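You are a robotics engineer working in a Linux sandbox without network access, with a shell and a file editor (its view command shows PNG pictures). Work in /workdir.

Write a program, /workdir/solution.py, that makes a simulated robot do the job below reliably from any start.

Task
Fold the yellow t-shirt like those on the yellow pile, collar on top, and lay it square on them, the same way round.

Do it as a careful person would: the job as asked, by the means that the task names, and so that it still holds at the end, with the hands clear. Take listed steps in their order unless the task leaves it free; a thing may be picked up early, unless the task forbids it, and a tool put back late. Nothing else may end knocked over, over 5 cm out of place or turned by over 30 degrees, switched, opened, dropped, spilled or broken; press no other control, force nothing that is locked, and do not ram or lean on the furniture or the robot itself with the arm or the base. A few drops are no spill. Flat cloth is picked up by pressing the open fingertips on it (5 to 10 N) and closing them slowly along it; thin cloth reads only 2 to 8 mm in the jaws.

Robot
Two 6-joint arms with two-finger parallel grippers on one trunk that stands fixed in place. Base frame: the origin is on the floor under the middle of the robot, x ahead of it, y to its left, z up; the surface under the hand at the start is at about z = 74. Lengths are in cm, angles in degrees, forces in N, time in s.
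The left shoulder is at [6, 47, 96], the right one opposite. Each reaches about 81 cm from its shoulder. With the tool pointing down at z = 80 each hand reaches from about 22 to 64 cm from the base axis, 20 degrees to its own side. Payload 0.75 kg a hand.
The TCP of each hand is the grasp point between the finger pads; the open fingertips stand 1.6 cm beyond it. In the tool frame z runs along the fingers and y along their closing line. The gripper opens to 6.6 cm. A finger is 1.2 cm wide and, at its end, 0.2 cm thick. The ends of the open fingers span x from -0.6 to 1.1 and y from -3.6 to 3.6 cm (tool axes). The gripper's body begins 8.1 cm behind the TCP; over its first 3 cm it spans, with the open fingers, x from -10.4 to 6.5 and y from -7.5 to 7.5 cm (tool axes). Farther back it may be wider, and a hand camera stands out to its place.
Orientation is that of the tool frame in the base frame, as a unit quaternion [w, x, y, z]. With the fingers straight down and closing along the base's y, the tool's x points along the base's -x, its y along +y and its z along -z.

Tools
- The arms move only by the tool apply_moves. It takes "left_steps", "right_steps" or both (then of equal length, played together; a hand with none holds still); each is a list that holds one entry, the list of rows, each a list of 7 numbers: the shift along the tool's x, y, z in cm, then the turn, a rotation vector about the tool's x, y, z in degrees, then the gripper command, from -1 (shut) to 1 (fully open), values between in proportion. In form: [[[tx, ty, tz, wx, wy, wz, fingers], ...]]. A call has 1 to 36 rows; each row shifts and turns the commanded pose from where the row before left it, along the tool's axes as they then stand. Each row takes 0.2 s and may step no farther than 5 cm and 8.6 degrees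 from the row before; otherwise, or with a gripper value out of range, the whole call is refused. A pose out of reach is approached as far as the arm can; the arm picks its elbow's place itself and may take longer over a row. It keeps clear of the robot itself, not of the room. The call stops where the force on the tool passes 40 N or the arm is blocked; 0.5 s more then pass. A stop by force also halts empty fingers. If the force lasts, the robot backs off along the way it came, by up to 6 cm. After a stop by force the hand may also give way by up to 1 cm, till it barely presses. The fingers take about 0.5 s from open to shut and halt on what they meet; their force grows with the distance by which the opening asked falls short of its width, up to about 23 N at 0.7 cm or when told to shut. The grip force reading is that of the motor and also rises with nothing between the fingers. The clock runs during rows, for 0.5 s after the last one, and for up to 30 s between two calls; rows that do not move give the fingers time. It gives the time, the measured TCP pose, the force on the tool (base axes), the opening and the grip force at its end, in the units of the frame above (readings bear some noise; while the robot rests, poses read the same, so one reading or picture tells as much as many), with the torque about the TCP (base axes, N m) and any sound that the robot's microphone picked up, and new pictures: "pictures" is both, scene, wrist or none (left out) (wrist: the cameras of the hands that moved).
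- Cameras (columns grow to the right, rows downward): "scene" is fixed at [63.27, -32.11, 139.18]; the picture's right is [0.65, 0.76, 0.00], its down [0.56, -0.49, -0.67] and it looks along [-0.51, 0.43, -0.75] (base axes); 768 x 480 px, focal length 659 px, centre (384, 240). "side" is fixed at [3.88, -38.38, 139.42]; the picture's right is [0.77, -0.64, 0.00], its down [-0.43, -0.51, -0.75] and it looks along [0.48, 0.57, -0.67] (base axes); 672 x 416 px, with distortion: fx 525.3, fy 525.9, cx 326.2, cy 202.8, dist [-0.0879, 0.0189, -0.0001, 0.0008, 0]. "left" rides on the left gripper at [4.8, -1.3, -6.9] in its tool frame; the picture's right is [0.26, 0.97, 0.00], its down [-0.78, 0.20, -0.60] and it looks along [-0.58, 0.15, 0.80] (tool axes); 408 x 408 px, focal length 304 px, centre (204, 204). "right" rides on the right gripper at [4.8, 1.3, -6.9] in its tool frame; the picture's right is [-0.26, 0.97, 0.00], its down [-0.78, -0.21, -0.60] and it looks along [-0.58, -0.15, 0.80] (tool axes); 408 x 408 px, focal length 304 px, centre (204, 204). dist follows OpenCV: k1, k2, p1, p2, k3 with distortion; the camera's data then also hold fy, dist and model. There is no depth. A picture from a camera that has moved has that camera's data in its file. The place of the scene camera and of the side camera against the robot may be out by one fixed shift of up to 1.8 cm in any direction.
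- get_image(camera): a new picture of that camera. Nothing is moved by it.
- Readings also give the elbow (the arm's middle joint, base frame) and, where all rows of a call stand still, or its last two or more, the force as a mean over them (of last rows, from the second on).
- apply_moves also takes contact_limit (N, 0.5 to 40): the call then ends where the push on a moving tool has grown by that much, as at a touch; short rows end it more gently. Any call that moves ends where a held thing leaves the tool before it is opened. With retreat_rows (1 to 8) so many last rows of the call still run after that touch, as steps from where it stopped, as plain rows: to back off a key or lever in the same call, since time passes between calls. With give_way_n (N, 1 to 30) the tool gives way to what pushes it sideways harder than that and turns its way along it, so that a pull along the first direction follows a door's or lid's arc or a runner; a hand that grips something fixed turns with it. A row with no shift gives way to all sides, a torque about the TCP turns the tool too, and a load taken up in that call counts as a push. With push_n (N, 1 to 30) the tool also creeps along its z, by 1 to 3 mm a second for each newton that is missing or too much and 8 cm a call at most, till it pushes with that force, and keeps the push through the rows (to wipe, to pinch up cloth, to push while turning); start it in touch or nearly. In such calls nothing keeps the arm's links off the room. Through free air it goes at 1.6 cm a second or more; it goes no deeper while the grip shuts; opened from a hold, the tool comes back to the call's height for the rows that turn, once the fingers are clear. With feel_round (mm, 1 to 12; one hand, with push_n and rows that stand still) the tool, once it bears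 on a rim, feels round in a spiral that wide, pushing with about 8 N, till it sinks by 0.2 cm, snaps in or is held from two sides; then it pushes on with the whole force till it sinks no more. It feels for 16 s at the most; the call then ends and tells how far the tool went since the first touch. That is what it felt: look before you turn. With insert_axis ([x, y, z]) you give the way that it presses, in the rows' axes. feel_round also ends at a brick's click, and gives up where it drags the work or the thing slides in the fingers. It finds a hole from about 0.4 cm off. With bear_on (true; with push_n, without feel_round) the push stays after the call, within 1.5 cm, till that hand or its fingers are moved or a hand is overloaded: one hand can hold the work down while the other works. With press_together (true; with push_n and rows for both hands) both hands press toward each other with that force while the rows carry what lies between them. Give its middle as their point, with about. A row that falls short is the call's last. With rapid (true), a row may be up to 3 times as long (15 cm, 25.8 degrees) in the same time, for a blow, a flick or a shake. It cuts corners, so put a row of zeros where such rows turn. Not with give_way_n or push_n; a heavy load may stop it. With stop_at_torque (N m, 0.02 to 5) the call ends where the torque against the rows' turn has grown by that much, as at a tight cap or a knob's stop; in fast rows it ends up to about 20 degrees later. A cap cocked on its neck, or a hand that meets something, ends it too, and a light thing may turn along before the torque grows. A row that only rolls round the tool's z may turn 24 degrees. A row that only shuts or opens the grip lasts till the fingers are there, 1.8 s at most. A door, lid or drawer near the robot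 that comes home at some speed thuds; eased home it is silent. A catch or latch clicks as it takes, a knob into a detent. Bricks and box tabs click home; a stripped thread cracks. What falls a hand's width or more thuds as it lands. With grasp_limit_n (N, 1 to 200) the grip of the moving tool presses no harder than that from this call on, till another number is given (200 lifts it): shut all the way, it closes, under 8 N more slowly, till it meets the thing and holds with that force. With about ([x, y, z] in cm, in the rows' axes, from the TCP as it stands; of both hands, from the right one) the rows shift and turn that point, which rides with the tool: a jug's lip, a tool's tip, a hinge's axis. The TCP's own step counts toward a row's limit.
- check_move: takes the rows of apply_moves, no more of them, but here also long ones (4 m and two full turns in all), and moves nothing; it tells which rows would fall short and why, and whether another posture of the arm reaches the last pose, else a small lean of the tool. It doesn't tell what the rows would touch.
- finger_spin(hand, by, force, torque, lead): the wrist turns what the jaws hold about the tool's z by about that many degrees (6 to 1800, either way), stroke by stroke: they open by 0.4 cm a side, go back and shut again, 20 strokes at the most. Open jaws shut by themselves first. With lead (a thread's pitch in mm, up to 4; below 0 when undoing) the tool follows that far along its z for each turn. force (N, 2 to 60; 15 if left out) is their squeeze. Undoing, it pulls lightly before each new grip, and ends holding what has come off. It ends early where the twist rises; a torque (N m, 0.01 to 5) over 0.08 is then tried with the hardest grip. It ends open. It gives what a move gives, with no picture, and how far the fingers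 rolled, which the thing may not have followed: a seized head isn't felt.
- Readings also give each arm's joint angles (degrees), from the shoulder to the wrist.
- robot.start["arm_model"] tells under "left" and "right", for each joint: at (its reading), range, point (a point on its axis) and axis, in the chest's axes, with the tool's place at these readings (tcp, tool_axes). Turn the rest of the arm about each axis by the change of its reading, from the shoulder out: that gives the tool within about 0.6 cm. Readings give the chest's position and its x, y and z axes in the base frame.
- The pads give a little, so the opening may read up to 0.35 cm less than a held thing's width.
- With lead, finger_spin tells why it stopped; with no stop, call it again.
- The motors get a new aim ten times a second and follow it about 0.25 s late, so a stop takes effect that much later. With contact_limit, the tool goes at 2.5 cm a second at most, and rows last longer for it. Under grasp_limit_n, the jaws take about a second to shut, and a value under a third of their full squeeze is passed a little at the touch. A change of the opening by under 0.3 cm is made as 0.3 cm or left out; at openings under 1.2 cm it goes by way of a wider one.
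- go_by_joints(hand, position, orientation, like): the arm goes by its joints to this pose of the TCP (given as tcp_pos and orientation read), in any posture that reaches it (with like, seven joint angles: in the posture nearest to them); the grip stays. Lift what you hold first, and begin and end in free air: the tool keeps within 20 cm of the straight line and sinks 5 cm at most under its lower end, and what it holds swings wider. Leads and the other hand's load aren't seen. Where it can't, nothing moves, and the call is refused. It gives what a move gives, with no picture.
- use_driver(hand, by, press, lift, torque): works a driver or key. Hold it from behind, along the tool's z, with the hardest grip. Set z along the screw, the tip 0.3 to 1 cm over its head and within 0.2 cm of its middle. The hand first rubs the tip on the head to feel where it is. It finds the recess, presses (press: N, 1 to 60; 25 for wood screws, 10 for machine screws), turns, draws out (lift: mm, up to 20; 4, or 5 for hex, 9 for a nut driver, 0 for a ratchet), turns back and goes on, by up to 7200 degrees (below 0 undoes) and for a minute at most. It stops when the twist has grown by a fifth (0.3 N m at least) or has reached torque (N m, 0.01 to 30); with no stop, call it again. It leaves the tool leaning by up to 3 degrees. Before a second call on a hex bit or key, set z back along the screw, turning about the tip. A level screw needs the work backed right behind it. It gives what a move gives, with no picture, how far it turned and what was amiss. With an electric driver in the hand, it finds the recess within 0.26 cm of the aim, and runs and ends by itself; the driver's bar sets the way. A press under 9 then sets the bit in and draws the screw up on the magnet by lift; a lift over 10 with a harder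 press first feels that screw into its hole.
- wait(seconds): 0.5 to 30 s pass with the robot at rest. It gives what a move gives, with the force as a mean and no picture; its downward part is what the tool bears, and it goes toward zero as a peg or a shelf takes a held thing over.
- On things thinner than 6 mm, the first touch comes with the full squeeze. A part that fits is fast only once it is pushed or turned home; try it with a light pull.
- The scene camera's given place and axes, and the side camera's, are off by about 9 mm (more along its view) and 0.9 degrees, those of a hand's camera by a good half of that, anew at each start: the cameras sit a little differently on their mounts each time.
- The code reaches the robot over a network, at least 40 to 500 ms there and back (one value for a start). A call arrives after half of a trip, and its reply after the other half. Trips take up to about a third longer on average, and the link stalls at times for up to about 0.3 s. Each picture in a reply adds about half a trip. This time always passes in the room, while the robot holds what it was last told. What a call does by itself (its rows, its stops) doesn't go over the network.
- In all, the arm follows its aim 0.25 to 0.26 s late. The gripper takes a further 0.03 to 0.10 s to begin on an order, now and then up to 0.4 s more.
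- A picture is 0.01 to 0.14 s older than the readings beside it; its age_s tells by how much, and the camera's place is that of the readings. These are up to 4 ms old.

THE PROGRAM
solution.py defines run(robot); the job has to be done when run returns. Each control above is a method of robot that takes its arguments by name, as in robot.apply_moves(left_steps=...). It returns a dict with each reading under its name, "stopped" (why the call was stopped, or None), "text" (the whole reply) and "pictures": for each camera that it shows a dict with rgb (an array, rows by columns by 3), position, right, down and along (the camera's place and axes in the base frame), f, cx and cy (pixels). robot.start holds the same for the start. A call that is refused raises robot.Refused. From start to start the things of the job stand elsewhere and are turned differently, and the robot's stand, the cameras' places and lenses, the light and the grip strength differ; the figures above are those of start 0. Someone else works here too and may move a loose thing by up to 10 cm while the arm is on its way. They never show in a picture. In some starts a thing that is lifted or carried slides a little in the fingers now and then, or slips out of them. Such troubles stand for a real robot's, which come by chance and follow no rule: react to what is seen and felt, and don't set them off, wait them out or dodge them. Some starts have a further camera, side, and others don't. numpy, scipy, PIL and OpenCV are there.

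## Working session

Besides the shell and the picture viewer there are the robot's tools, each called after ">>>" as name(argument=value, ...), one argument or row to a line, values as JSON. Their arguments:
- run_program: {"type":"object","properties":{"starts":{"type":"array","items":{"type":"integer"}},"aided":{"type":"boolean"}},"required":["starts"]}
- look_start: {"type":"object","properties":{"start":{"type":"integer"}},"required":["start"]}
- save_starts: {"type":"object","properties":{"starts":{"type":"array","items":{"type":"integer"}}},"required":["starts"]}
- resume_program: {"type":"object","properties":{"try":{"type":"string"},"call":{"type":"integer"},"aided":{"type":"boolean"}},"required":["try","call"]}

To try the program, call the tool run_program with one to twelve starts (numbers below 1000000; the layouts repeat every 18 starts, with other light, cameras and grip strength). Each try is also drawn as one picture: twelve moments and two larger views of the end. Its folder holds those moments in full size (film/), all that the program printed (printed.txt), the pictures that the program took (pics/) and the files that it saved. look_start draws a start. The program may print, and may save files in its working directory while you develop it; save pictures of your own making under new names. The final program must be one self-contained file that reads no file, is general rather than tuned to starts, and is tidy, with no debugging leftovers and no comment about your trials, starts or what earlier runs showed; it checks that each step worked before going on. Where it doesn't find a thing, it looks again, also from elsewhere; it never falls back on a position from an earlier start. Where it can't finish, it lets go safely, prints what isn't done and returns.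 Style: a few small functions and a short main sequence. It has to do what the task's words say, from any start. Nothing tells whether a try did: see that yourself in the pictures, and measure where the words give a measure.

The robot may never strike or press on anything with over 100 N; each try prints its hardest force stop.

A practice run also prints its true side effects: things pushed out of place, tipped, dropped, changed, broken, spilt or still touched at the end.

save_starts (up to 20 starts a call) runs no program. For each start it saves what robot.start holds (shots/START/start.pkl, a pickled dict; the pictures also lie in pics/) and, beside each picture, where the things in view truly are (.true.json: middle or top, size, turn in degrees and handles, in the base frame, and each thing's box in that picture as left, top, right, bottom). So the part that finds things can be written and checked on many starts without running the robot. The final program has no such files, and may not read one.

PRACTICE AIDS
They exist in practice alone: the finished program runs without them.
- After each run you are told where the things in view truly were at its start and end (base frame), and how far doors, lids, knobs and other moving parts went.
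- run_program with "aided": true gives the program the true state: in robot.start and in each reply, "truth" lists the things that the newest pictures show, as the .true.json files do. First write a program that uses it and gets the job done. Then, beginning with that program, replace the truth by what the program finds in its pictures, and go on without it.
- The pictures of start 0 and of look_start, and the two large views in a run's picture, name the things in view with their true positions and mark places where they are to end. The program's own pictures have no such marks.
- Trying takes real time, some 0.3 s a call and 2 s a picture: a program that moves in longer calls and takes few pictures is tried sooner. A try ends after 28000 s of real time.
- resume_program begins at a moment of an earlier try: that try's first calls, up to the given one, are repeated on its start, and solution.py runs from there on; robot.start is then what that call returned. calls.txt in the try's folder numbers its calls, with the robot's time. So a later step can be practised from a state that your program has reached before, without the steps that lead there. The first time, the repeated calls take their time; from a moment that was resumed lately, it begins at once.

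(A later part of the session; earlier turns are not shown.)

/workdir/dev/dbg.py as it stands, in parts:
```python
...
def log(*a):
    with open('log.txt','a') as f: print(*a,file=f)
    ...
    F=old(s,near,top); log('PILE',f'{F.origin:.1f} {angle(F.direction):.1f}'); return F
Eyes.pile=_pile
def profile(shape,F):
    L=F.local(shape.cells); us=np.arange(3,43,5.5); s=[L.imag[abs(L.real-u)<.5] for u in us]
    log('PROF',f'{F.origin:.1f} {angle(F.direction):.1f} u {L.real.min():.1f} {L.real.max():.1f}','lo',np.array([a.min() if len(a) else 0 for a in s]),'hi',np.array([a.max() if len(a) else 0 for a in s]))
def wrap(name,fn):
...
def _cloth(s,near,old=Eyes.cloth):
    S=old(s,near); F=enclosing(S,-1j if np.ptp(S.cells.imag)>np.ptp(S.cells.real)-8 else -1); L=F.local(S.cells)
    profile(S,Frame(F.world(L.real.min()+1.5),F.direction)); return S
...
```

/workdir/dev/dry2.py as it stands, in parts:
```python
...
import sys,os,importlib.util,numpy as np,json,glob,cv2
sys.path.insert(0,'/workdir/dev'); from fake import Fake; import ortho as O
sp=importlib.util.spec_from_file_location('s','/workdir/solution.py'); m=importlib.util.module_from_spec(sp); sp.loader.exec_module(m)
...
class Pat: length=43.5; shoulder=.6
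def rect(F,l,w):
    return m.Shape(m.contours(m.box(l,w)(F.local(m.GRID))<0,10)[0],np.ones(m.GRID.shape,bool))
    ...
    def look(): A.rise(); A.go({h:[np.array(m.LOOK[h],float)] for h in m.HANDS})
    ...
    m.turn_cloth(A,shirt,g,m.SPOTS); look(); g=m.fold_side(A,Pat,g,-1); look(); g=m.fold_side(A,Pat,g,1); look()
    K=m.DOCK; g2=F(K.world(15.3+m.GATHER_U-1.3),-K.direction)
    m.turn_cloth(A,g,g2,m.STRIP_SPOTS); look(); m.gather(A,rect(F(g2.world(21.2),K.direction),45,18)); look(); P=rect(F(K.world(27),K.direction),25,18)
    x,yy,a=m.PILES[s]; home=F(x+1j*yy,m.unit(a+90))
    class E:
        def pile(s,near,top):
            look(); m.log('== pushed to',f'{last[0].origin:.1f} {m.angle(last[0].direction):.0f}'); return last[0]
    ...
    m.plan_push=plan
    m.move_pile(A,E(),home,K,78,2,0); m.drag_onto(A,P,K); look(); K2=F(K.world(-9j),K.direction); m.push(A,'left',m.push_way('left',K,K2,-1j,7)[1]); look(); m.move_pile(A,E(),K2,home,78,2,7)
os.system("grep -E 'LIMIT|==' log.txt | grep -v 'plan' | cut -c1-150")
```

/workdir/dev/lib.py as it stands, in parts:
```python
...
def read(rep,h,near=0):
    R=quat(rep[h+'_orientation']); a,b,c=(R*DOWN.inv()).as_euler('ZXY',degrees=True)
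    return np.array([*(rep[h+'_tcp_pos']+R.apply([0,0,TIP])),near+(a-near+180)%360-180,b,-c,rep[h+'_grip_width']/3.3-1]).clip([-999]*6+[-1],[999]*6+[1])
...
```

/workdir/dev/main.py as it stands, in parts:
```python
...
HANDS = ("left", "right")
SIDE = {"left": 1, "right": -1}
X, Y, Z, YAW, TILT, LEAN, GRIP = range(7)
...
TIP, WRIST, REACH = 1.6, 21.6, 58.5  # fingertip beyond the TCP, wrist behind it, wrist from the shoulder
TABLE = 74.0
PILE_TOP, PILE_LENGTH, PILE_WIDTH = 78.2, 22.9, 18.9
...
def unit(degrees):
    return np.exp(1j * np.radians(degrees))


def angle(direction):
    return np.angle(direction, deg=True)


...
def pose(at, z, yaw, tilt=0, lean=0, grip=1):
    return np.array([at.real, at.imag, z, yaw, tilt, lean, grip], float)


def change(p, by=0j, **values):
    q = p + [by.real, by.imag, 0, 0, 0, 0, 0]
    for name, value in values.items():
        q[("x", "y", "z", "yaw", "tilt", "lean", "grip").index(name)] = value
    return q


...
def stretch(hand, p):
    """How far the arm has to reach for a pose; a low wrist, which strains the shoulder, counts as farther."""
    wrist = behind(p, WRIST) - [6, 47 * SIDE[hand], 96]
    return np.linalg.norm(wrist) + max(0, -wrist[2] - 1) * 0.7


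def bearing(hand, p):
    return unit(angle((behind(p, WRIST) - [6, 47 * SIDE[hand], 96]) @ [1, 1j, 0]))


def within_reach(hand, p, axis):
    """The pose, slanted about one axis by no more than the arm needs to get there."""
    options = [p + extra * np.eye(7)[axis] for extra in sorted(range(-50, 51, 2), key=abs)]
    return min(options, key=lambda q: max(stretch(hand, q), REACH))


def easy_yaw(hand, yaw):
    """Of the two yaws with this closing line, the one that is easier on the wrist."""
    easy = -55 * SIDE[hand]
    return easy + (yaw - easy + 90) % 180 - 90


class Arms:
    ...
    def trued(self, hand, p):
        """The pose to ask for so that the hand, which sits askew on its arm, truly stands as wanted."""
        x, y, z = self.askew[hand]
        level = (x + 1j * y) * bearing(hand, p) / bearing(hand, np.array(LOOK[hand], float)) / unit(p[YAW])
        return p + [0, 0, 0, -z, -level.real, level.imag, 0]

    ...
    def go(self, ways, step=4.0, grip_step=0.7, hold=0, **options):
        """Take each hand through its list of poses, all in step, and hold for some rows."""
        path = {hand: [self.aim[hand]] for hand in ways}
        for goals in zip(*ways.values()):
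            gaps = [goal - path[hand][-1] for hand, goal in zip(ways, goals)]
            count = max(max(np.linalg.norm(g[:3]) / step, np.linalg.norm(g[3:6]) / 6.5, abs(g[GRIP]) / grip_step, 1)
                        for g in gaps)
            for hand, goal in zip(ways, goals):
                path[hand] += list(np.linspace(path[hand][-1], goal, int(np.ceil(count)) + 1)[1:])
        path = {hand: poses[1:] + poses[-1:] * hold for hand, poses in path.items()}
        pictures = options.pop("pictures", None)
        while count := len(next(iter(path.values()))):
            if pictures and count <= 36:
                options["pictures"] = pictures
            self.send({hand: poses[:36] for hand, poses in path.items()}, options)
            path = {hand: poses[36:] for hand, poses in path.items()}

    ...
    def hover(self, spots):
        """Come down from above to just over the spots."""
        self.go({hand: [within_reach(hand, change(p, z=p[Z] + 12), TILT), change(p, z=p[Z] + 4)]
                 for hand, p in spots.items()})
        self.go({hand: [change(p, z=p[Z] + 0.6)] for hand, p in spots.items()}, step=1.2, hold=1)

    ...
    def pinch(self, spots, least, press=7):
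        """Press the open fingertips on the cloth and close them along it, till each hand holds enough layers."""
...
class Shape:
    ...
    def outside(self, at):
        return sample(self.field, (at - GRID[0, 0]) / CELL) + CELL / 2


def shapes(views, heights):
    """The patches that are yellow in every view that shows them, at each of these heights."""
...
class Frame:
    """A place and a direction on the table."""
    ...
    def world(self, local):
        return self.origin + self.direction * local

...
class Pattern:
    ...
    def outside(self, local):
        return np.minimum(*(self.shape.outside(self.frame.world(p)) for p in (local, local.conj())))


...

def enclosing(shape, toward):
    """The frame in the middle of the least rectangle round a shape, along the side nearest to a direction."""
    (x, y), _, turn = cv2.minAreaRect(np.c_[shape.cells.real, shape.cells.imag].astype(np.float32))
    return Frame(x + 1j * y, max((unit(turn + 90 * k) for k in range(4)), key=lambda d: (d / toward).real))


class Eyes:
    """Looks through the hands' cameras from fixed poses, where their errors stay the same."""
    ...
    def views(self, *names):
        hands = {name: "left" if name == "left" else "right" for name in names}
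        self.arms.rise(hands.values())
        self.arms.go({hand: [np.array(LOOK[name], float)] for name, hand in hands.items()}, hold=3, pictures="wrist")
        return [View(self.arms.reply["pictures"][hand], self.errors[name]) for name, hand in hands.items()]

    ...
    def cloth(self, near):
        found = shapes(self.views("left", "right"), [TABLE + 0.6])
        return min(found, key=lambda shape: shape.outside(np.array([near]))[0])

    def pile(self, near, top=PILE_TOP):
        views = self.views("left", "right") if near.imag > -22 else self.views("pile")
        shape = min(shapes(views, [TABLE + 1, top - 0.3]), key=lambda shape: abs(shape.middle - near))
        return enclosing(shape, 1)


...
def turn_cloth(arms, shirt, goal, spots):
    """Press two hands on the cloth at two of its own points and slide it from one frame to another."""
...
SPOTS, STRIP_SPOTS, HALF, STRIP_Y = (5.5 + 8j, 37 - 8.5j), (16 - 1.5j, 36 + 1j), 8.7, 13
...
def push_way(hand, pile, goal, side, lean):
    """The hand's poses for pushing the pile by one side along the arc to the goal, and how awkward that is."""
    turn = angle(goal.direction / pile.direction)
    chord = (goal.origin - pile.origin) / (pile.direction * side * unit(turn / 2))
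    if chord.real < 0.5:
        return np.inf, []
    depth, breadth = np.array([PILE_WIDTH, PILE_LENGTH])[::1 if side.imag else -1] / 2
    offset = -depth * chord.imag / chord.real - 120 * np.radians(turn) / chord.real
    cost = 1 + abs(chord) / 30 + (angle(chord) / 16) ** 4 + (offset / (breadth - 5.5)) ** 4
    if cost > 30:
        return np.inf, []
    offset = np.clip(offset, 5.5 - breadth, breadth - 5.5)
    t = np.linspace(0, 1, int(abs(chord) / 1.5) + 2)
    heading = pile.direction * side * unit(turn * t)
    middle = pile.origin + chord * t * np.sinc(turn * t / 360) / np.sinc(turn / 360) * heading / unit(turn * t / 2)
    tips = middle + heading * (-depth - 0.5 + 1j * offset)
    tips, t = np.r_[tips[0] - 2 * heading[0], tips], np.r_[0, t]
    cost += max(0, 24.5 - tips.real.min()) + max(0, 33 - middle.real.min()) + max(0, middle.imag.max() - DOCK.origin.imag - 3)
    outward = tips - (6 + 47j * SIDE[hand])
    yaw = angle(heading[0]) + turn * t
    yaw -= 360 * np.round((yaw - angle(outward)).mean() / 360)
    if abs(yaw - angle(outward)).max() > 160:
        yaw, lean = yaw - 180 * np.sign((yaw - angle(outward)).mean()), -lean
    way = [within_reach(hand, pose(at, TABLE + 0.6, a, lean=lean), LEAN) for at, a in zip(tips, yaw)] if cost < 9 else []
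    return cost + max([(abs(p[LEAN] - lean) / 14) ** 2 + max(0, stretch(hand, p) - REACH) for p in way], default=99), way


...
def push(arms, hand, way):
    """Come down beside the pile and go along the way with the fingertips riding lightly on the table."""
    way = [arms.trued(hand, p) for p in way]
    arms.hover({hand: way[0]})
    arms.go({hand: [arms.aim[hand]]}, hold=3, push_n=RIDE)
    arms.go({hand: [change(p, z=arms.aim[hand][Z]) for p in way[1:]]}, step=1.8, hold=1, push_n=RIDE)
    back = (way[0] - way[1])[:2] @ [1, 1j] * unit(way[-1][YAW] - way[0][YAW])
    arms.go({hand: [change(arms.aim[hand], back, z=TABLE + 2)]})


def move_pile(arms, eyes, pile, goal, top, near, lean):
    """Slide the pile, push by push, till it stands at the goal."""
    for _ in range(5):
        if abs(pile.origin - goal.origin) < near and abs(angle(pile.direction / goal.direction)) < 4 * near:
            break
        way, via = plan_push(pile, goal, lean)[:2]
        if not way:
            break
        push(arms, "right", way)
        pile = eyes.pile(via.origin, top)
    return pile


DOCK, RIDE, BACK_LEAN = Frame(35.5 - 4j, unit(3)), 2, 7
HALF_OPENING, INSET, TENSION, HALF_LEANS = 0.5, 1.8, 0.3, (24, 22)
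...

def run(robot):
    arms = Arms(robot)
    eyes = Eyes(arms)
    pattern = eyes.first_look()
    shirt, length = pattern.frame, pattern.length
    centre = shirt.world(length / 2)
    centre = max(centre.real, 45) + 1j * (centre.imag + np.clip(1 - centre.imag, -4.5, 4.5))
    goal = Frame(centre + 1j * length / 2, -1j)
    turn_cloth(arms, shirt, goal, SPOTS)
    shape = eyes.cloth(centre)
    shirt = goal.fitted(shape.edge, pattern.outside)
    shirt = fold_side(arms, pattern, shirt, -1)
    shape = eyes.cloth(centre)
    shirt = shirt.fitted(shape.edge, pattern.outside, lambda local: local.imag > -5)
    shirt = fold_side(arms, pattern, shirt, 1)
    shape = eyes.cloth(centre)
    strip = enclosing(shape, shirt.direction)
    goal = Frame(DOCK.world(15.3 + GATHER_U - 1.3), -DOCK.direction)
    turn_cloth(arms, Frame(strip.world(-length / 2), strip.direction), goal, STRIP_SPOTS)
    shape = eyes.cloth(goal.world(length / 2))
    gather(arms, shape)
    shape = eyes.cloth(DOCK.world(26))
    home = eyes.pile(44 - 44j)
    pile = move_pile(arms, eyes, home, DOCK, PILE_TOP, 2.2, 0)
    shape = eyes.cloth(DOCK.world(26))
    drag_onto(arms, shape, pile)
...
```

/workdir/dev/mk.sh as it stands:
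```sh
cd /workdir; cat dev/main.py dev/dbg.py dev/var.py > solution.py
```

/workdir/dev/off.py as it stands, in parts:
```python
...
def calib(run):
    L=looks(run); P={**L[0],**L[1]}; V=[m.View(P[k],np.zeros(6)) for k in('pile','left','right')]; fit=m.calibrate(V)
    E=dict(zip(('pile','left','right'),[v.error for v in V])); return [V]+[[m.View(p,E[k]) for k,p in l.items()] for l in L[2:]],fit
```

```bash
cd /workdir; python3 - <<'E'
s=open('dev/main.py').read()
# general reach easing
s=s.replace('''def easy_yaw(''','''def eased(hand, p):
    """The pose, with the wrist drawn toward the shoulder if the arm is too short for it."""
    way = bearing(hand, p) / unit(p[YAW])
    for _ in range(40):
        if stretch(hand, p) < REACH + 0.8:
            break
        p = p + [0, 0, 0, 0, way.imag, way.real, 0]
    return p


def in_rows(starts, ways, step, grip_step):
    """The hands' ways in equally many rows, none of them too long."""
    path = {hand: [starts[hand]] for hand in ways}
    for goals in zip(*ways.values()):
        gaps = [goal - path[hand][-1] for hand, goal in zip(ways, goals)]
        count = max(max(np.linalg.norm(g[:3]) / step, np.linalg.norm(g[3:6]) / 6.5, abs(g[GRIP]) / grip_step, 1)
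                    for g in gaps)
        for hand, goal in zip(ways, goals):
            path[hand] += list(np.linspace(path[hand][-1], goal, int(np.ceil(count - 1e-6)) + 1)[1:])
    return {hand: poses[1:] for hand, poses in path.items()}


def easy_yaw(''')
a=s.index('        path = {hand: [self.aim[hand]] for hand in ways}'); b=s.index('        pictures = options.pop')
s=s[:a]+'''        path = in_rows(self.aim, ways, step, grip_step)
        if "push_n" not in options:
            path = in_rows(self.aim, {hand: [eased(hand, p) for p in path[hand]] for hand in ways}, step, grip_step)
        path = {hand: poses + poses[-1:] * hold for hand, poses in path.items()}
'''+s[b:]
s=s.replace("[within_reach(hand, change(p, z=p[Z] + 12), TILT), change(p, z=p[Z] + 4)]","[change(p, z=p[Z] + 12), change(p, z=p[Z] + 4)]")
# pile cut
s=s.replace('''        return enclosing(shape, 1)
''','''        return enclosing(shape.cells, 1)

    def docked_pile(self, pile):
        """The pile by its sides and its folded end alone, for the shirt lies close to its collar."""
        shape = min(shapes(self.views("left", "right"), [TABLE + 1, PILE_TOP - 0.3]), key=lambda s: s.outside(np.array([pile.origin]))[0])
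        for _ in range(3):
            local = pile.local(shape.cells)
            cells = shape.cells[local.real < local.real.min() + 17]
            pile = enclosing(cells, pile.direction)
            pile.origin = pile.world(pile.local(cells).real.min() + 10.9)
        return pile
''')
s=s.replace('def enclosing(shape, toward):','def enclosing(cells, toward):').replace('np.c_[shape.cells.real, shape.cells.imag].astype','np.c_[cells.real, cells.imag].astype').replace('enclosing(shape, ','enclosing(shape.cells, ')
s=s.replace('''    yaw = angle(heading[0]) + turn * t
''','''    cost += max(0, ((outward / np.r_[heading[0], heading]).real / abs(outward) * np.maximum(0, 33 - abs(outward))).max() * 0.3)
    yaw = angle(heading[0]) + turn * t
''')
s=s.replace('''    arms.go({hand: [change(p, z=arms.aim[hand][Z]) for p in way[1:]]}, step=1.8, hold=1, push_n=RIDE)
''','''    arms.go({hand: [change(p, z=arms.aim[hand][Z] + min(k, 3) * 0.2) for k, p in enumerate(way[1:])]}, step=PUSH_STEP, hold=1, push_n=RIDE)
''')
s=s.replace('def move_pile(arms, eyes, pile, goal, top, near, lean):','def move_pile(arms, look, pile, goal, near, lean):').replace('pile = eyes.pile(via.origin, top)','pile = look(via)')
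a=s.index('DOCK, RIDE, BACK_LEAN'); b=s.index('def run(robot)')
s=s[:a]+'''DOCK, RIDE, BACK_LEAN, PUSH_STEP = Frame(33.8 - 1j, unit(0)), 1, 7, 1.0
HALF_OPENING, INSET, TENSION, HALF_LEANS = 0.5, 1.8, 0.3, (22, 23)
MODE, TUCK, ROLL_H, DRAG_H, DRAG_OPENING, DRAG_AT, GAP = "T", 10.5, 15, 5, 0.2, 2.2, 14
SNAP = dict(pictures="both")


class Crest:
    """Both hands holding the cloth near its two edges, on a line across it."""

    def __init__(self, arms, width, splay=0):
        self.arms, self.half, self.splay = arms, width / 2 - INSET, splay

    def poses(self, frame, forward, z, tilt=0, grip=-1):
        leans = dict(zip(HANDS, HALF_LEANS))
        return {hand: within_reach(hand, pose(frame.world(forward + 1j * SIDE[hand] * self.half), z,
                                              angle(frame.direction) - (90 - self.splay) * SIDE[hand], -SIDE[hand] * tilt,
                                              leans[hand], grip), LEAN) for hand in HANDS}

    def take(self, frame, forward, opening, least, press=7):
        self.arms.pinch(self.poses(frame, forward, TABLE + 1, 0, opening), least, press)
        self.half += TENSION

    def follow(self, frame, floor, points, **options):
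        ways = [self.poses(frame, forward, floor + z, *rest) for forward, z, *rest in points]
        self.arms.go({hand: [way[hand] for way in ways] for hand in HANDS}, **options)

    def release(self, frame, floor, forward, z, tilt, away):
        self.follow(frame, floor, [(forward, z + 0.1, tilt, -0.2), (forward + away, z + 3, tilt, -0.2),
                                   (forward + away, 12, tilt, -0.2)], step=2.5)


def across(shape, toward, way):
    """The frame on the cloth's middle line at some way from its near end, and its width there."""
    frame = enclosing(shape.cells[shape.cells.real < 60], toward)
    local = frame.local(shape.cells)
    at = local.real[abs(local.imag) < 5].min() + way
    side = local.imag[abs(local.real - at) < 2]
    return Frame(frame.world(at + 0.5j * (side.min() + side.max())), frame.direction), np.ptp(side)


def tuck(arms, shape):
    strip, width = across(shape, DOCK.direction, TUCK)
    crest = Crest(arms, width)
    crest.take(strip, 0, HALF_OPENING, 0.5)
    t = TUCK
    crest.follow(strip, TABLE, [(0.5, 4, -10), (t - 2.5, t + 2.5, -32)], step=2, hold=1)
    crest.follow(strip, TABLE, [(t - 4, t, -32), (1.5, 0.6 * t, -25), (-2, 3.2, -15), (-3.5, 1.8, -5)], step=2, hold=1)
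    crest.release(strip, TABLE, -3.5, 1.8, -5, -0.7)


def roll(arms, shape, way, h, lead):
    strip, width = across(shape, DOCK.direction, way)
    crest = Crest(arms, width)
    crest.take(strip, 0, HALF_OPENING, 0.5)
    end = 25 - strip.origin.real
    crest.follow(strip, TABLE, [(0.1 * lead, 4, -10), (lead, h, -20 - 2 * lead), (lead / 2 + end / 2, 0.8 * h + 1, -12),
                                (end + 2.5, 5.5, 0), (end, 2, 3)], step=2, hold=1)
    crest.release(strip, TABLE, end, 2, 3, -0.5)


def slide_out(arms, shape, way):
    packet, _ = across(shape, DOCK.direction, way)
    goal, turn = DOCK.world(GAP + way), angle(DOCK.direction / packet.direction)
    way = [within_reach("right", pose(packet.origin * (1 - t) + goal * t, TABLE + 1, angle(goal - 6 + 47j) + turn * (t - 1)), LEAN)
           for t in np.linspace(0, 1, 8)]
    way = [arms.trued("right", p) for p in way]
    arms.hover({"right": way[0]})
    arms.go({"right": [arms.aim["right"]]}, hold=4, push_n=5)
    arms.go({"right": [change(p, z=arms.aim["right"][Z]) for p in way]}, step=1.6, hold=1, push_n=5)


def drag_onto(arms, shape, pile, way, splay):
    packet, width = across(shape, pile.direction, way)
    crest = Crest(arms, width, splay)
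    crest.take(packet, 0, HALF_OPENING if splay else DRAG_OPENING, 0.3)
    crest.follow(packet, TABLE, [(0, 4, -10), (-2, 4.2 + DRAG_H, -20)], step=2, **SNAP)
    end = -9.7
    crest.follow(pile, PILE_TOP, [(5, DRAG_H, -15)], step=1.6, **SNAP)
    crest.follow(pile, PILE_TOP, [(end + 0.03 * (DRAG_H ** 2 - 5), DRAG_H, splay / 2)], step=1.6, **SNAP)
    crest.follow(pile, PILE_TOP, [(end + 0.03 * (h * h - 5), h, splay / 2) for h in np.linspace(DRAG_H, 2.4, 4)[1:]], step=1.6, hold=1, **SNAP)
    crest.release(pile, PILE_TOP, end, 2.4, splay / 2, -0.3)


'''+s[b:]
a=s.index('    goal = Frame(DOCK.world(15.3')
s=s[:a]+'''    goal = Frame(DOCK.world(39), -DOCK.direction)
    turn_cloth(arms, Frame(strip.world(-length / 2), strip.direction), goal, STRIP_SPOTS)
    shape = eyes.cloth(goal.world(length / 2))
    if MODE in "TB":
        tuck(arms, shape)
        shape = eyes.cloth(shape.middle)
    if MODE in "BZ":
        roll(arms, shape, *((length - 23 - TUCK, 8, 0) if MODE == "B" else (length - 23, ROLL_H, 9)))
        shape = eyes.cloth(DOCK.origin)
    slide_out(arms, shape, 9 if MODE == "T" else 12)
    shape = eyes.cloth(DOCK.world(26))
    home = eyes.pile(44 - 44j)
    pile = move_pile(arms, lambda at: eyes.docked_pile(at) if at is DOCK else eyes.pile(at.origin), home, DOCK, 3.2, 0)
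    drag_onto(arms, shape, pile, *((length - 21.3 - TUCK, 20) if MODE == "T" else (DRAG_AT, 0)))
    pile = eyes.pile(pile.origin, PILE_TOP + 1)
    aside = Frame(pile.world(-12j), pile.direction)
    push(arms, "left", push_way("left", pile, aside, -1j, BACK_LEAN)[1])
    pile = eyes.pile(aside.origin, PILE_TOP + 1)
    move_pile(arms, lambda at: eyes.pile(at.origin, PILE_TOP + 1), pile, home, 2, BACK_LEAN)
'''
s=s.replace("max(0, 33 - middle.real.min())","max(0, 32 - middle.real.min())")
open('dev/main.py','w').write(s)
d=open('dev/dbg.py').read()
d=d.replace("F=enclosing(S,","F=enclosing(S.cells,").replace("Eyes.pile=_pile","Eyes.pile=_pile\ndef _dpile(s,p,old=Eyes.docked_pile):\n    F=old(s,p); log('PILE docked',f'{F.origin:.1f} {angle(F.direction):.1f}'); return F\nEyes.docked_pile=_dpile")
open('dev/dbg.py','w').write(d)
d=open('dev/dry2.py').read()
a=d.index("    K=m.DOCK"); b=d.index("    x,yy,a=m.PILES")
d=d[:a]+'''    K=m.DOCK; g2=F(K.world(39),-K.direction)
    m.turn_cloth(A,g,g2,m.STRIP_SPOTS); look(); S=rect(F(g2.world(21.2),K.direction),45,18)
    if m.MODE in 'TB': m.tuck(A,S); look(); S=rect(F(53-1j,1),34,18)
    if m.MODE in 'BZ': m.roll(A,S,*((10,8,0) if m.MODE=='B' else (20.5,m.ROLL_H,9))); look(); S=rect(F(36-1j,1),24,18)
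    m.slide_out(A,S,9 if m.MODE=='T' else 12); look(); P=rect(F(K.world(26),1),24,18)
'''+d[b:]
d=d.replace("def pile(s,near,top):","def __call__(s,near):").replace("m.move_pile(A,E(),home,K,78,2,0); m.drag_onto(A,P,K)","m.move_pile(A,E(),home,K,2,0); m.drag_onto(A,P,K,*((11.7,20) if m.MODE=='T' else (2.2,0)))").replace("K.world(-9j)","K.world(-12j)").replace("home,78,2,7","home,2,7")
open('dev/dry2.py','w').write(d)
E
cat > dev/var.py <<'E'
VARIANTS={0:dict(MODE='T',DRAG_H=5),2:dict(MODE='T',DRAG_H=8),7:dict(MODE='T',DRAG_H=3.5,TUCK=11.5),10:dict(MODE='T',DRAG_H=11),
 12:dict(MODE='B',DRAG_H=5),14:dict(MODE='B',DRAG_H=8),8:dict(MODE='B',DRAG_H=3.5),
 16:dict(MODE='Z',DRAG_H=5),13:dict(MODE='Z',DRAG_H=9),6:dict(MODE='Z',DRAG_H=12,ROLL_H=17)}
E
sh dev/mk.sh; python3 dev/dry2.py 0 2 7 10 12 14 8 16 13 6
```

```text
== 0
== pushed to 33.8-1.0j 0
== pushed to 37.2-45.5j 33
== 2
== pushed to 33.8-1.0j 0
== pushed to 34.1-44.0j 15
== 7
== pushed to 33.8-1.0j 0
== pushed to 46.0-45.0j 19
== 10
== pushed to 33.8-1.0j 0
== pushed to 37.8-45.2j -19
== 12
== pushed to 33.8-1.0j 0
== pushed to 41.6-41.2j 8
== 14
== pushed to 33.8-1.0j 0
== pushed to 37.1-38.7j 2
== 8
== pushed to 32.0-37.9j -30
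== pushed to 33.8-1.0j 0
== pushed to 34.6-39.4j -30
LIMIT move_pile/push/hover right [ 46.8 -18.1  21.7 -14.3  29.6 -40.3  20.2] [ 55.4   0.4  50.9  -4.3 108.   90.3  24.7]
LIMIT move_pile/push/hover right [ 48.1   0.4  21.3 -19.8  20.6  90.3  20.2] [ 48.1   9.1  21.7 -14.   29.6  96.7  20.2]
LIMIT move_pile/push right [ 48.1   9.1  21.3 -19.8  20.6  96.7  20.2] [ 48.1   9.1  21.3 -19.8  20.6  96.7  20.2]
LIMIT move_pile/push right [ 29.3   9.1  21.3 -19.8  20.4  73.9  20.2] [ 48.1  10.7  24.3 -15.9  22.5  96.7  27.2]
== pushed to 39.8-42.4j -30
== 16
== pushed to 33.8-1.0j 0
== pushed to 39.0-47.8j -13
== 13
== pushed to 33.8-1.0j 0
== pushed to 35.8-37.7j 32
== 6
== pushed to 44.6-39.0j 14
== pushed to 33.8-1.0j 0
== pushed to 44.6-39.0j 14
== pushed to 50.4-37.5j 14
```

```bash
cd /workdir; cat dev/off.py; sed -i 's/max(0, 24.5 - tips.real.min())/2 * max(0, 24.5 - tips.real.min())/' dev/main.py; sh dev/mk.sh
```

```text
import sys,json,glob,re,cv2,numpy as np,importlib.util,os
sp=importlib.util.spec_from_file_location('s','/workdir/solution.py'); m=importlib.util.module_from_spec(sp); sp.loader.exec_module(m)
def pic(f):
    d=json.load(open(f[:-4]+'.json')); d={k:(np.array(v) if isinstance(v,list) else v) for k,v in d.items()}; d['rgb']=cv2.imread(f)[:,:,::-1].copy(); return d
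def looks(run):
    "list of {name:picture} for wrist looks"
    out={}
    for f in sorted(glob.glob(f'/workdir/runs/{run}/pics/*_left.png')+glob.glob(f'/workdir/runs/{run}/pics/*_right.png'),key=os.path.basename):
        n=int(os.path.basename(f)[:3]); p=pic(f)
        if n==0: continue
        name='left' if f.endswith('left.png') else ('pile' if p['position'][1]<-38 else 'right')
        out.setdefault(n,{})[name]=p
    return list(out.values())
def calib(run):
    L=looks(run); P={**L[0],**L[1]}; V=[m.View(P[k],np.zeros(6)) for k in('pile','left','right')]; fit=m.calibrate(V)
    E=dict(zip(('pile','left','right'),[v.error for v in V])); return [V]+[[m.View(p,E[k]) for k,p in l.items()] for l in L[2:]],fit
```

```bash
cd /workdir; cat > /tmp/t.py <<'E'
import sys; sys.path.insert(0,'/workdir/dev'); from off import *
for s,n in ((2,9),(7,9),(10,9),(12,9),(14,9),(16,9),(8,10),(0,10),(6,9)):
    Ls,fit=calib(f'014_start{s}'); V=Ls[n-2]
    class E(m.Eyes):
        def __init__(s): pass
        def views(s,*a): return V
    import os; os.chdir('/tmp'); F=E().docked_pile(m.Frame(35.5-4j,m.unit(3)))
    t=[l for l in open(f'/workdir/runs/014_start{s}/log.txt') if l.startswith(f'LOOK {n} ')][0]
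    print(s,f'{fit:.1f} {F.origin:.1f} {m.angle(F.direction)-90:.1f}',t[t.index("'top'")+12:].strip())
E
python3 /tmp/t.py
```

```text
2 0.5 34.4-4.9j -88.8 , ([35.6, -4.3, 77.1], -90.0)]
7 0.4 37.5-5.1j -95.2 , ([37.6, -5.0, 77.1], -97.0)]
10 0.5 37.1-5.1j -87.0 , ([37.0, -4.6, 77.1], -87.0)]
12 0.5 35.5-5.1j -84.8 , ([35.9, -4.9, 77.1], -86.0)]
14 0.5 35.9-4.6j -86.2 , ([36.4, -4.5, 77.1], -86.0)]
16 0.4 36.5-5.0j -88.5 , ([36.8, -4.5, 77.1], -90.0)]
8 0.5 36.1-5.2j -85.8 , ([35.7, -4.1, 77.1], -85.0)]
0 0.4 34.3-4.8j -85.6 , ([34.6, -4.4, 77.1], -85.0)]
6 0.5 37.6-3.3j -91.1 , ([37.5, -3.0, 77.1], -93.0)]
```

>>> run_program(
  starts=[0,2,7,10,12,14,8,16,13,6],
  aided=true,
)

```text
start 0: the program ran to its end; ended at 199 s after 64 calls; force stops 0; side effects: club pile was pushed out of place; club tee is still touched; picture: runs/015_start0/film.png
truly, at the start (base frame, cm): yellow t-shirt middle [42.2, -7.2, 74.2], its own corners (two of the hem, then the upper outer ends) [[66.1, -22.8, 74.2], [64.6, 10.4, 74.2], [29.6, 17.4, 74.3], [31.9, -33.0, 74.3]], the middle of its top edge [21.9, -8.2, 74.2], 100% lying open; folded yellow t-shirt middle [37.2, -45.5, 77.1], turned -57.0 degrees; letter cube middle [26.1, 32.8, 75.6], turned -86.0 degrees; round bead middle [30.5, 35.2, 75.7], turned -74.0 degrees; folded yellow t-shirt middle [37.5, -46.6, 75.0], turned -59.0 degrees; beadable pen middle [40.8, 40.0, 83.0], turned -90.0 degrees; letter cube middle [26.1, 37.6, 75.6], turned -90.0 degrees; end ball middle [30.5, 40.0, 75.7], turned -90.0 degrees; pin board middle [28.3, 40.0, 74.7], turned -90.0 degrees; letter cube middle [26.1, 42.4, 75.6], turned -94.0 degrees; round bead middle [30.5, 44.8, 75.7], turned -82.0 degrees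; letter cube middle [26.1, 47.2, 75.6], turned -98.0 degrees
truly, at the end (base frame, cm): yellow t-shirt middle [59.6, -3.2, 75.3], its own corners (two of the hem, then the upper outer ends) [[55.6, 3.6, 74.3], [57.0, -6.5, 75.7], [67.4, 2.1, 74.5], [66.7, -5.8, 74.1]], the middle of its top edge [75.0, -6.5, 74.2], 37% lying open; folded yellow t-shirt middle [29.5, -1.4, 77.1], turned -89.0 degrees; folded yellow t-shirt middle [29.7, -2.1, 75.0], turned -89.0 degrees; leaflet middle [74.2, 36.5, 87.3], turned -90.0 degrees; beadable pen middle [40.8, 40.0, 83.0], turned -90.0 degrees; round bead middle [30.5, 35.2, 75.7], turned -74.0 degrees; letter cube middle [26.1, 32.8, 75.6], turned -86.0 degrees; end ball middle [30.5, 40.0, 75.7], turned -90.0 degrees; letter cube middle [26.1, 37.6, 75.6], turned -90.0 degrees; pin board middle [28.3, 40.0, 74.7], turned -90.0 degrees; round bead middle [30.5, 44.8, 75.7], turned -82.0 degrees; letter cube middle [26.1, 42.4, 75.6], turned -94.0 degrees

start 2: the program ran to its end; ended at 246 s after 86 calls; force stops 0; side effects: none; picture: runs/015_start2/film.png
truly, at the start (base frame, cm): yellow t-shirt middle [41.7, 2.0, 74.2], its own corners (two of the hem, then the upper outer ends) [[65.7, -13.4, 74.2], [63.9, 19.8, 74.2], [28.9, 26.6, 74.3], [31.5, -23.8, 74.3]], the middle of its top edge [21.4, 0.9, 74.2], 100% lying open; letter cube middle [26.1, 37.8, 75.6], turned -86.0 degrees; round bead middle [30.5, 40.2, 75.7], turned -74.0 degrees; beadable pen middle [40.8, 45.0, 83.0], turned -90.0 degrees; folded yellow t-shirt middle [34.1, -44.0, 77.1], turned -75.0 degrees; letter cube middle [26.1, 42.6, 75.6], turned -90.0 degrees; end ball middle [30.5, 45.0, 75.7], turned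 -90.0 degrees; folded yellow t-shirt middle [34.3, -44.3, 75.0], turned -77.0 degrees; pin board middle [28.3, 45.0, 74.7], turned -90.0 degrees; letter cube middle [26.1, 47.4, 75.6], turned -94.0 degrees; round bead middle [30.5, 49.8, 75.7], turned -82.0 degrees
truly, at the end (base frame, cm): yellow t-shirt middle [33.6, -45.2, 79.3], its own corners (two of the hem, then the upper outer ends) [[33.5, -38.2, 80.4], [41.1, -48.9, 79.1], [36.0, -39.7, 79.6], [38.2, -44.3, 79.7]], the middle of its top edge [45.6, -43.3, 76.3], 31% lying open; folded yellow t-shirt middle [32.8, -45.2, 77.1], turned -81.0 degrees; folded yellow t-shirt middle [35.2, -43.2, 75.0], turned -81.0 degrees; letter cube middle [26.1, 37.8, 75.6], turned -86.0 degrees; round bead middle [30.5, 40.2, 75.7], turned -74.0 degrees; beadable pen middle [40.8, 45.0, 83.0], turned -90.0 degrees; letter cube middle [26.1, 42.6, 75.6], turned -90.0 degrees

start 7: the program ran to its end; ended at 237 s after 81 calls; force stops 2, the hardest at 40 N; side effects: club pile was pushed out of place; club tee is still touched; picture: runs/015_start7/film.png
truly, at the start (base frame, cm): yellow t-shirt middle [41.7, 2.0, 74.2], its own corners (two of the hem, then the upper outer ends) [[65.7, -13.5, 74.2], [63.9, 19.8, 74.2], [28.9, 26.6, 74.3], [31.5, -23.8, 74.3]], the middle of its top edge [21.4, 0.9, 74.2], 100% lying open; beadable pen middle [40.8, 45.0, 83.0], turned -90.0 degrees; end ball middle [30.5, 45.0, 75.7], turned -90.0 degrees; pin board middle [28.3, 45.0, 74.7], turned -90.0 degrees; round bead middle [30.5, 49.8, 75.7], turned -82.0 degrees; leaflet middle [74.2, 41.5, 87.3], turned -90.0 degrees; letter cube middle [26.1, 52.2, 75.6], turned -98.0 degrees
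truly, at the end (base frame, cm): yellow t-shirt middle [57.6, -0.4, 74.9], its own corners (two of the hem, then the upper outer ends) [[54.8, 5.8, 74.4], [54.2, -7.4, 74.3], [66.2, 2.9, 74.5], [63.5, -6.1, 74.1]], the middle of its top edge [73.1, -5.5, 74.2], 38% lying open; folded yellow t-shirt middle [32.3, -0.9, 77.1], turned -102.0 degrees; folded yellow t-shirt middle [33.0, -2.6, 75.0], turned -95.0 degrees; leaflet middle [74.2, 41.5, 87.3], turned -90.0 degrees; beadable pen middle [40.8, 45.0, 83.0], turned -90.0 degrees

start 10: the program ran to its end; ended at 384 s after 133 calls; force stops 1, the hardest at 40 N; side effects: none; picture: runs/015_start10/film.png
truly, at the start (base frame, cm): yellow t-shirt middle [41.7, 2.0, 74.2], its own corners (two of the hem, then the upper outer ends) [[65.7, -13.5, 74.2], [63.9, 19.8, 74.2], [28.9, 26.6, 74.3], [31.5, -23.8, 74.3]], the middle of its top edge [21.4, 0.9, 74.2], 100% lying open; letter cube middle [26.1, 37.8, 75.6], turned -86.0 degrees; round bead middle [30.5, 40.2, 75.7], turned -74.0 degrees; beadable pen middle [40.8, 45.0, 83.0], turned -90.0 degrees; letter cube middle [26.1, 42.6, 75.6], turned -90.0 degrees; end ball middle [30.5, 45.0, 75.7], turned -90.0 degrees; pin board middle [28.3, 45.0, 74.7], turned -90.0 degrees; folded yellow t-shirt middle [37.8, -45.2, 77.1], turned -109.0 degrees; letter cube middle [26.1, 47.4, 75.6], turned -94.0 degrees; round bead middle [30.5, 49.8, 75.7], turned -82.0 degrees; folded yellow t-shirt middle [37.3, -45.8, 75.0], turned -111.0 degrees; letter cube middle [26.1, 52.2, 75.6], turned -98.0 degrees
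truly, at the end (base frame, cm): yellow t-shirt middle [40.4, -38.7, 76.8], its own corners (two of the hem, then the upper outer ends) [[44.8, -33.3, 74.6], [44.0, -40.3, 76.3], [49.7, -41.4, 74.1], [45.4, -36.9, 76.8]], the middle of its top edge [48.7, -46.2, 79.1], 25% lying open; folded yellow t-shirt middle [34.8, -49.8, 77.1], turned -108.0 degrees; letter cube middle [26.1, 37.8, 75.6], turned -86.0 degrees; folded yellow t-shirt middle [35.4, -49.5, 75.0], turned -108.0 degrees; round bead middle [30.5, 40.2, 75.7], turned -74.0 degrees; beadable pen middle [40.8, 45.0, 83.0], turned -90.0 degrees; letter cube middle [26.1, 42.6, 75.6], turned -90.0 degrees

start 12: the program ran to its end; ended at 288 s after 97 calls; force stops 0; side effects: none; picture: runs/015_start12/film.png
truly, at the start (base frame, cm): yellow t-shirt middle [41.7, 2.0, 74.2], its own corners (two of the hem, then the upper outer ends) [[65.7, -13.5, 74.2], [63.9, 19.8, 74.2], [28.9, 26.6, 74.3], [31.5, -23.8, 74.3]], the middle of its top edge [21.4, 0.9, 74.2], 100% lying open; letter cube middle [26.1, 37.8, 75.6], turned -86.0 degrees; round bead middle [30.5, 40.2, 75.7], turned -74.0 degrees; beadable pen middle [40.8, 45.0, 83.0], turned -90.0 degrees; letter cube middle [26.1, 42.6, 75.6], turned -90.0 degrees; folded yellow t-shirt middle [41.6, -41.2, 77.1], turned -82.0 degrees; pin board middle [28.3, 45.0, 74.7], turned -90.0 degrees; folded yellow t-shirt middle [41.8, -41.4, 75.0], turned -84.0 degrees; round bead middle [30.5, 49.8, 75.7], turned -82.0 degrees
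truly, at the end (base frame, cm): yellow t-shirt middle [43.2, -41.4, 78.9], its own corners (two of the hem, then the upper outer ends) [[40.7, -35.4, 80.7], [38.0, -42.9, 80.4], [49.9, -33.7, 78.3], [51.3, -31.8, 75.8]], the middle of its top edge [57.1, -43.4, 74.2], 34% lying open; folded yellow t-shirt middle [39.7, -41.5, 77.1], turned -83.0 degrees; letter cube middle [26.1, 37.8, 75.6], turned -86.0 degrees; round bead middle [30.5, 40.2, 75.7], turned -74.0 degrees; beadable pen middle [40.8, 45.0, 83.0], turned -90.0 degrees; folded yellow t-shirt middle [42.7, -39.8, 75.0], turned -81.0 degrees; letter cube middle [26.1, 42.6, 75.6], turned -90.0 degrees

start 14: the program ran to its end; ended at 233 s after 78 calls; force stops 1, the hardest at 46 N; side effects: club pile was pushed out of place; club pile was pushed out of place; club pile is still touched; club tee is still touched; picture: runs/015_start14/film.png
truly, at the start (base frame, cm): yellow t-shirt middle [41.7, 2.0, 74.2], its own corners (two of the hem, then the upper outer ends) [[65.7, -13.5, 74.2], [63.9, 19.8, 74.2], [28.9, 26.6, 74.3], [31.5, -23.8, 74.3]], the middle of its top edge [21.4, 0.9, 74.2], 100% lying open; letter cube middle [26.1, 37.8, 75.6], turned -86.0 degrees; round bead middle [30.5, 40.2, 75.7], turned -74.0 degrees; beadable pen middle [40.8, 45.0, 83.0], turned -90.0 degrees; letter cube middle [26.1, 42.6, 75.6], turned -90.0 degrees; end ball middle [30.5, 45.0, 75.7], turned -90.0 degrees; pin board middle [28.3, 45.0, 74.7], turned -90.0 degrees; letter cube middle [26.1, 47.4, 75.6], turned -94.0 degrees; round bead middle [30.5, 49.8, 75.7], turned -82.0 degrees; letter cube middle [26.1, 52.2, 75.6], turned -98.0 degrees; folded yellow t-shirt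 middle [37.1, -38.7, 77.1], turned -88.0 degrees
truly, at the end (base frame, cm): yellow t-shirt middle [52.4, 6.7, 75.0], its own corners (two of the hem, then the upper outer ends) [[48.4, 14.5, 74.4], [39.1, 11.5, 74.9], [63.9, 6.1, 74.5], [58.5, 0.8, 75.3]], the middle of its top edge [66.3, -5.3, 74.2], 40% lying open; folded yellow t-shirt middle [34.3, -3.2, 76.8], turned -85.0 degrees; folded yellow t-shirt middle [37.2, -16.0, 75.0], turned -82.0 degrees; letter cube middle [26.1, 37.8, 75.6], turned -86.0 degrees; round bead middle [30.5, 40.2, 75.7], turned -74.0 degrees; letter cube middle [26.1, 42.6, 75.6], turned -90.0 degrees; beadable pen middle [40.8, 45.0, 83.0], turned -90.0 degrees; end ball middle [30.5, 45.0, 75.7], turned -90.0 degrees; pin board middle [28.3, 45.0, 74.7], turned -90.0 degrees; letter cube middle [26.1, 47.4, 75.6], turned -94.0 degrees; round bead middle [30.5, 49.8, 75.7], turned -82.0 degrees

start 8: the program ran to its end; ended at 378 s after 130 calls; force stops 0; side effects: club pile was pushed out of place; club pile was pushed out of place; club pile is still touched; picture: runs/015_start8/film.png
truly, at the start (base frame, cm): yellow t-shirt middle [41.7, 2.0, 74.2], its own corners (two of the hem, then the upper outer ends) [[65.7, -13.5, 74.2], [63.9, 19.8, 74.2], [28.9, 26.6, 74.3], [31.5, -23.8, 74.3]], the middle of its top edge [21.4, 0.9, 74.2], 100% lying open; letter cube middle [26.1, 37.8, 75.6], turned -86.0 degrees; round bead middle [30.5, 40.2, 75.7], turned -74.0 degrees; letter cube middle [26.1, 42.6, 75.6], turned -90.0 degrees
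truly, at the end (base frame, cm): yellow t-shirt middle [34.3, -18.8, 79.1], its own corners (two of the hem, then the upper outer ends) [[36.7, -10.0, 81.1], [32.2, -21.1, 79.5], [37.8, -19.9, 79.7], [36.7, -23.7, 76.2]], the middle of its top edge [40.6, -28.9, 74.2], 24% lying open; folded yellow t-shirt middle [30.0, -19.2, 75.0], turned -112.0 degrees; letter cube middle [26.1, 37.8, 75.6], turned -86.0 degrees; folded yellow t-shirt middle [30.8, -5.8, 76.5], turned -124.0 degrees; round bead middle [30.5, 40.2, 75.7], turned -74.0 degrees; beadable pen middle [40.8, 45.0, 83.0], turned -90.0 degrees; letter cube middle [26.1, 42.6, 75.6], turned -90.0 degrees

start 16: the program ran to its end; ended at 283 s after 95 calls; force stops 0; side effects: club pile was pushed out of place; picture: runs/015_start16/film.png
truly, at the start (base frame, cm): yellow t-shirt middle [41.7, -3.0, 74.2], its own corners (two of the hem, then the upper outer ends) [[65.7, -18.5, 74.2], [63.9, 14.8, 74.2], [28.9, 21.6, 74.3], [31.5, -28.8, 74.3]], the middle of its top edge [21.4, -4.1, 74.2], 100% lying open; letter cube middle [26.1, 32.8, 75.6], turned -86.0 degrees; round bead middle [30.5, 35.2, 75.7], turned -74.0 degrees; beadable pen middle [40.8, 40.0, 83.0], turned -90.0 degrees; letter cube middle [26.1, 37.6, 75.6], turned -90.0 degrees; end ball middle [30.5, 40.0, 75.7], turned -90.0 degrees; pin board middle [28.3, 40.0, 74.7], turned -90.0 degrees; letter cube middle [26.1, 42.4, 75.6], turned -94.0 degrees; round bead middle [30.5, 44.8, 75.7], turned -82.0 degrees; letter cube middle [26.1, 47.2, 75.6], turned -98.0 degrees; folded yellow t-shirt middle [39.0, -47.8, 77.1], turned -103.0 degrees
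truly, at the end (base frame, cm): yellow t-shirt middle [32.7, 2.7, 77.1], its own corners (two of the hem, then the upper outer ends) [[34.3, 3.8, 74.1], [39.9, -1.1, 78.9], [39.1, 4.1, 76.1], [39.5, 0.9, 77.9]], the middle of its top edge [40.9, -6.0, 78.4], 26% lying open; letter cube middle [26.1, 32.8, 75.6], turned -86.0 degrees; folded yellow t-shirt middle [29.8, -7.4, 77.1], turned -104.0 degrees; beadable pen middle [40.8, 40.0, 83.0], turned -90.0 degrees; round bead middle [30.5, 35.2, 75.7], turned -74.0 degrees; letter cube middle [26.1, 37.6, 75.6], turned -90.0 degrees; end ball middle [30.5, 40.0, 75.7], turned -90.0 degrees; folded yellow t-shirt middle [29.0, -7.9, 75.0], turned -106.0 degrees; letter cube middle [26.1, 42.4, 75.6], turned -94.0 degrees; pin board middle [28.3, 40.0, 74.7], turned -90.0 degrees

start 13: the program ran to its end; ended at 220 s after 70 calls; force stops 0; side effects: club pile was pushed out of place; club tee is still touched; picture: runs/015_start13/film.png
truly, at the start (base frame, cm): yellow t-shirt middle [41.7, 2.0, 74.2], its own corners (two of the hem, then the upper outer ends) [[65.7, -13.5, 74.2], [63.9, 19.8, 74.2], [28.9, 26.6, 74.3], [31.5, -23.8, 74.3]], the middle of its top edge [21.4, 0.9, 74.2], 100% lying open; folded yellow t-shirt middle [35.8, -37.7, 77.1], turned -58.0 degrees; folded yellow t-shirt middle [36.1, -38.9, 75.0], turned -61.0 degrees; letter cube middle [26.1, 37.8, 75.6], turned -86.0 degrees; round bead middle [30.5, 40.2, 75.7], turned -74.0 degrees; letter cube middle [26.1, 42.6, 75.6], turned -90.0 degrees
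truly, at the end (base frame, cm): yellow t-shirt middle [28.1, -2.4, 79.5], its own corners (two of the hem, then the upper outer ends) [[35.9, 5.4, 79.2], [37.5, -2.6, 79.2], [31.4, 2.6, 79.2], [34.2, -3.8, 79.1]], the middle of its top edge [39.5, -3.8, 78.8], 28% lying open; folded yellow t-shirt middle [29.4, -2.6, 75.0], turned -76.0 degrees; folded yellow t-shirt middle [29.8, -0.7, 77.1], turned -80.0 degrees; letter cube middle [26.1, 37.8, 75.6], turned -86.0 degrees; round bead middle [30.5, 40.2, 75.7], turned -74.0 degrees; letter cube middle [26.1, 42.6, 75.6], turned -90.0 degrees; pin board middle [28.3, 45.0, 74.7], turned -90.0 degrees; end ball middle [30.5, 45.0, 75.7], turned -90.0 degrees; letter cube middle [26.1, 47.4, 75.6], turned -94.0 degrees

start 6: the program ran to its end; ended at 415 s after 137 calls; force stops 1, the hardest at 40 N; side effects: club pile was pushed out of place; club pile was pushed out of place; picture: runs/015_start6/film.png
truly, at the start (base frame, cm): yellow t-shirt middle [41.7, 2.0, 74.2], its own corners (two of the hem, then the upper outer ends) [[65.7, -13.5, 74.2], [63.9, 19.8, 74.2], [28.9, 26.6, 74.3], [31.5, -23.8, 74.3]], the middle of its top edge [21.4, 0.9, 74.2], 100% lying open; letter cube middle [26.1, 37.8, 75.6], turned -86.0 degrees; round bead middle [30.5, 40.2, 75.7], turned -74.0 degrees; beadable pen middle [40.8, 45.0, 83.0], turned -90.0 degrees; letter cube middle [26.1, 42.6, 75.6], turned -90.0 degrees; end ball middle [30.5, 45.0, 75.7], turned -90.0 degrees; pin board middle [28.3, 45.0, 74.7], turned -90.0 degrees; letter cube middle [26.1, 47.4, 75.6], turned -94.0 degrees; round bead middle [30.5, 49.8, 75.7], turned -82.0 degrees
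truly, at the end (base frame, cm): yellow t-shirt middle [45.0, -43.1, 78.2], its own corners (two of the hem, then the upper outer ends) [[50.3, -41.9, 78.9], [53.9, -41.1, 75.0], [49.1, -41.2, 78.9], [44.5, -40.0, 80.8]], the middle of its top edge [54.9, -39.0, 75.3], 17% lying open; folded yellow t-shirt middle [36.6, -40.8, 75.0], turned -99.0 degrees; folded yellow t-shirt middle [43.9, -27.3, 76.3], turned -119.0 degrees; letter cube middle [26.1, 37.8, 75.6], turned -86.0 degrees; round bead middle [30.5, 40.2, 75.7], turned -74.0 degrees; beadable pen middle [40.8, 45.0, 83.0], turned -90.0 degrees; letter cube middle [26.1, 42.6, 75.6], turned -90.0 degrees
```

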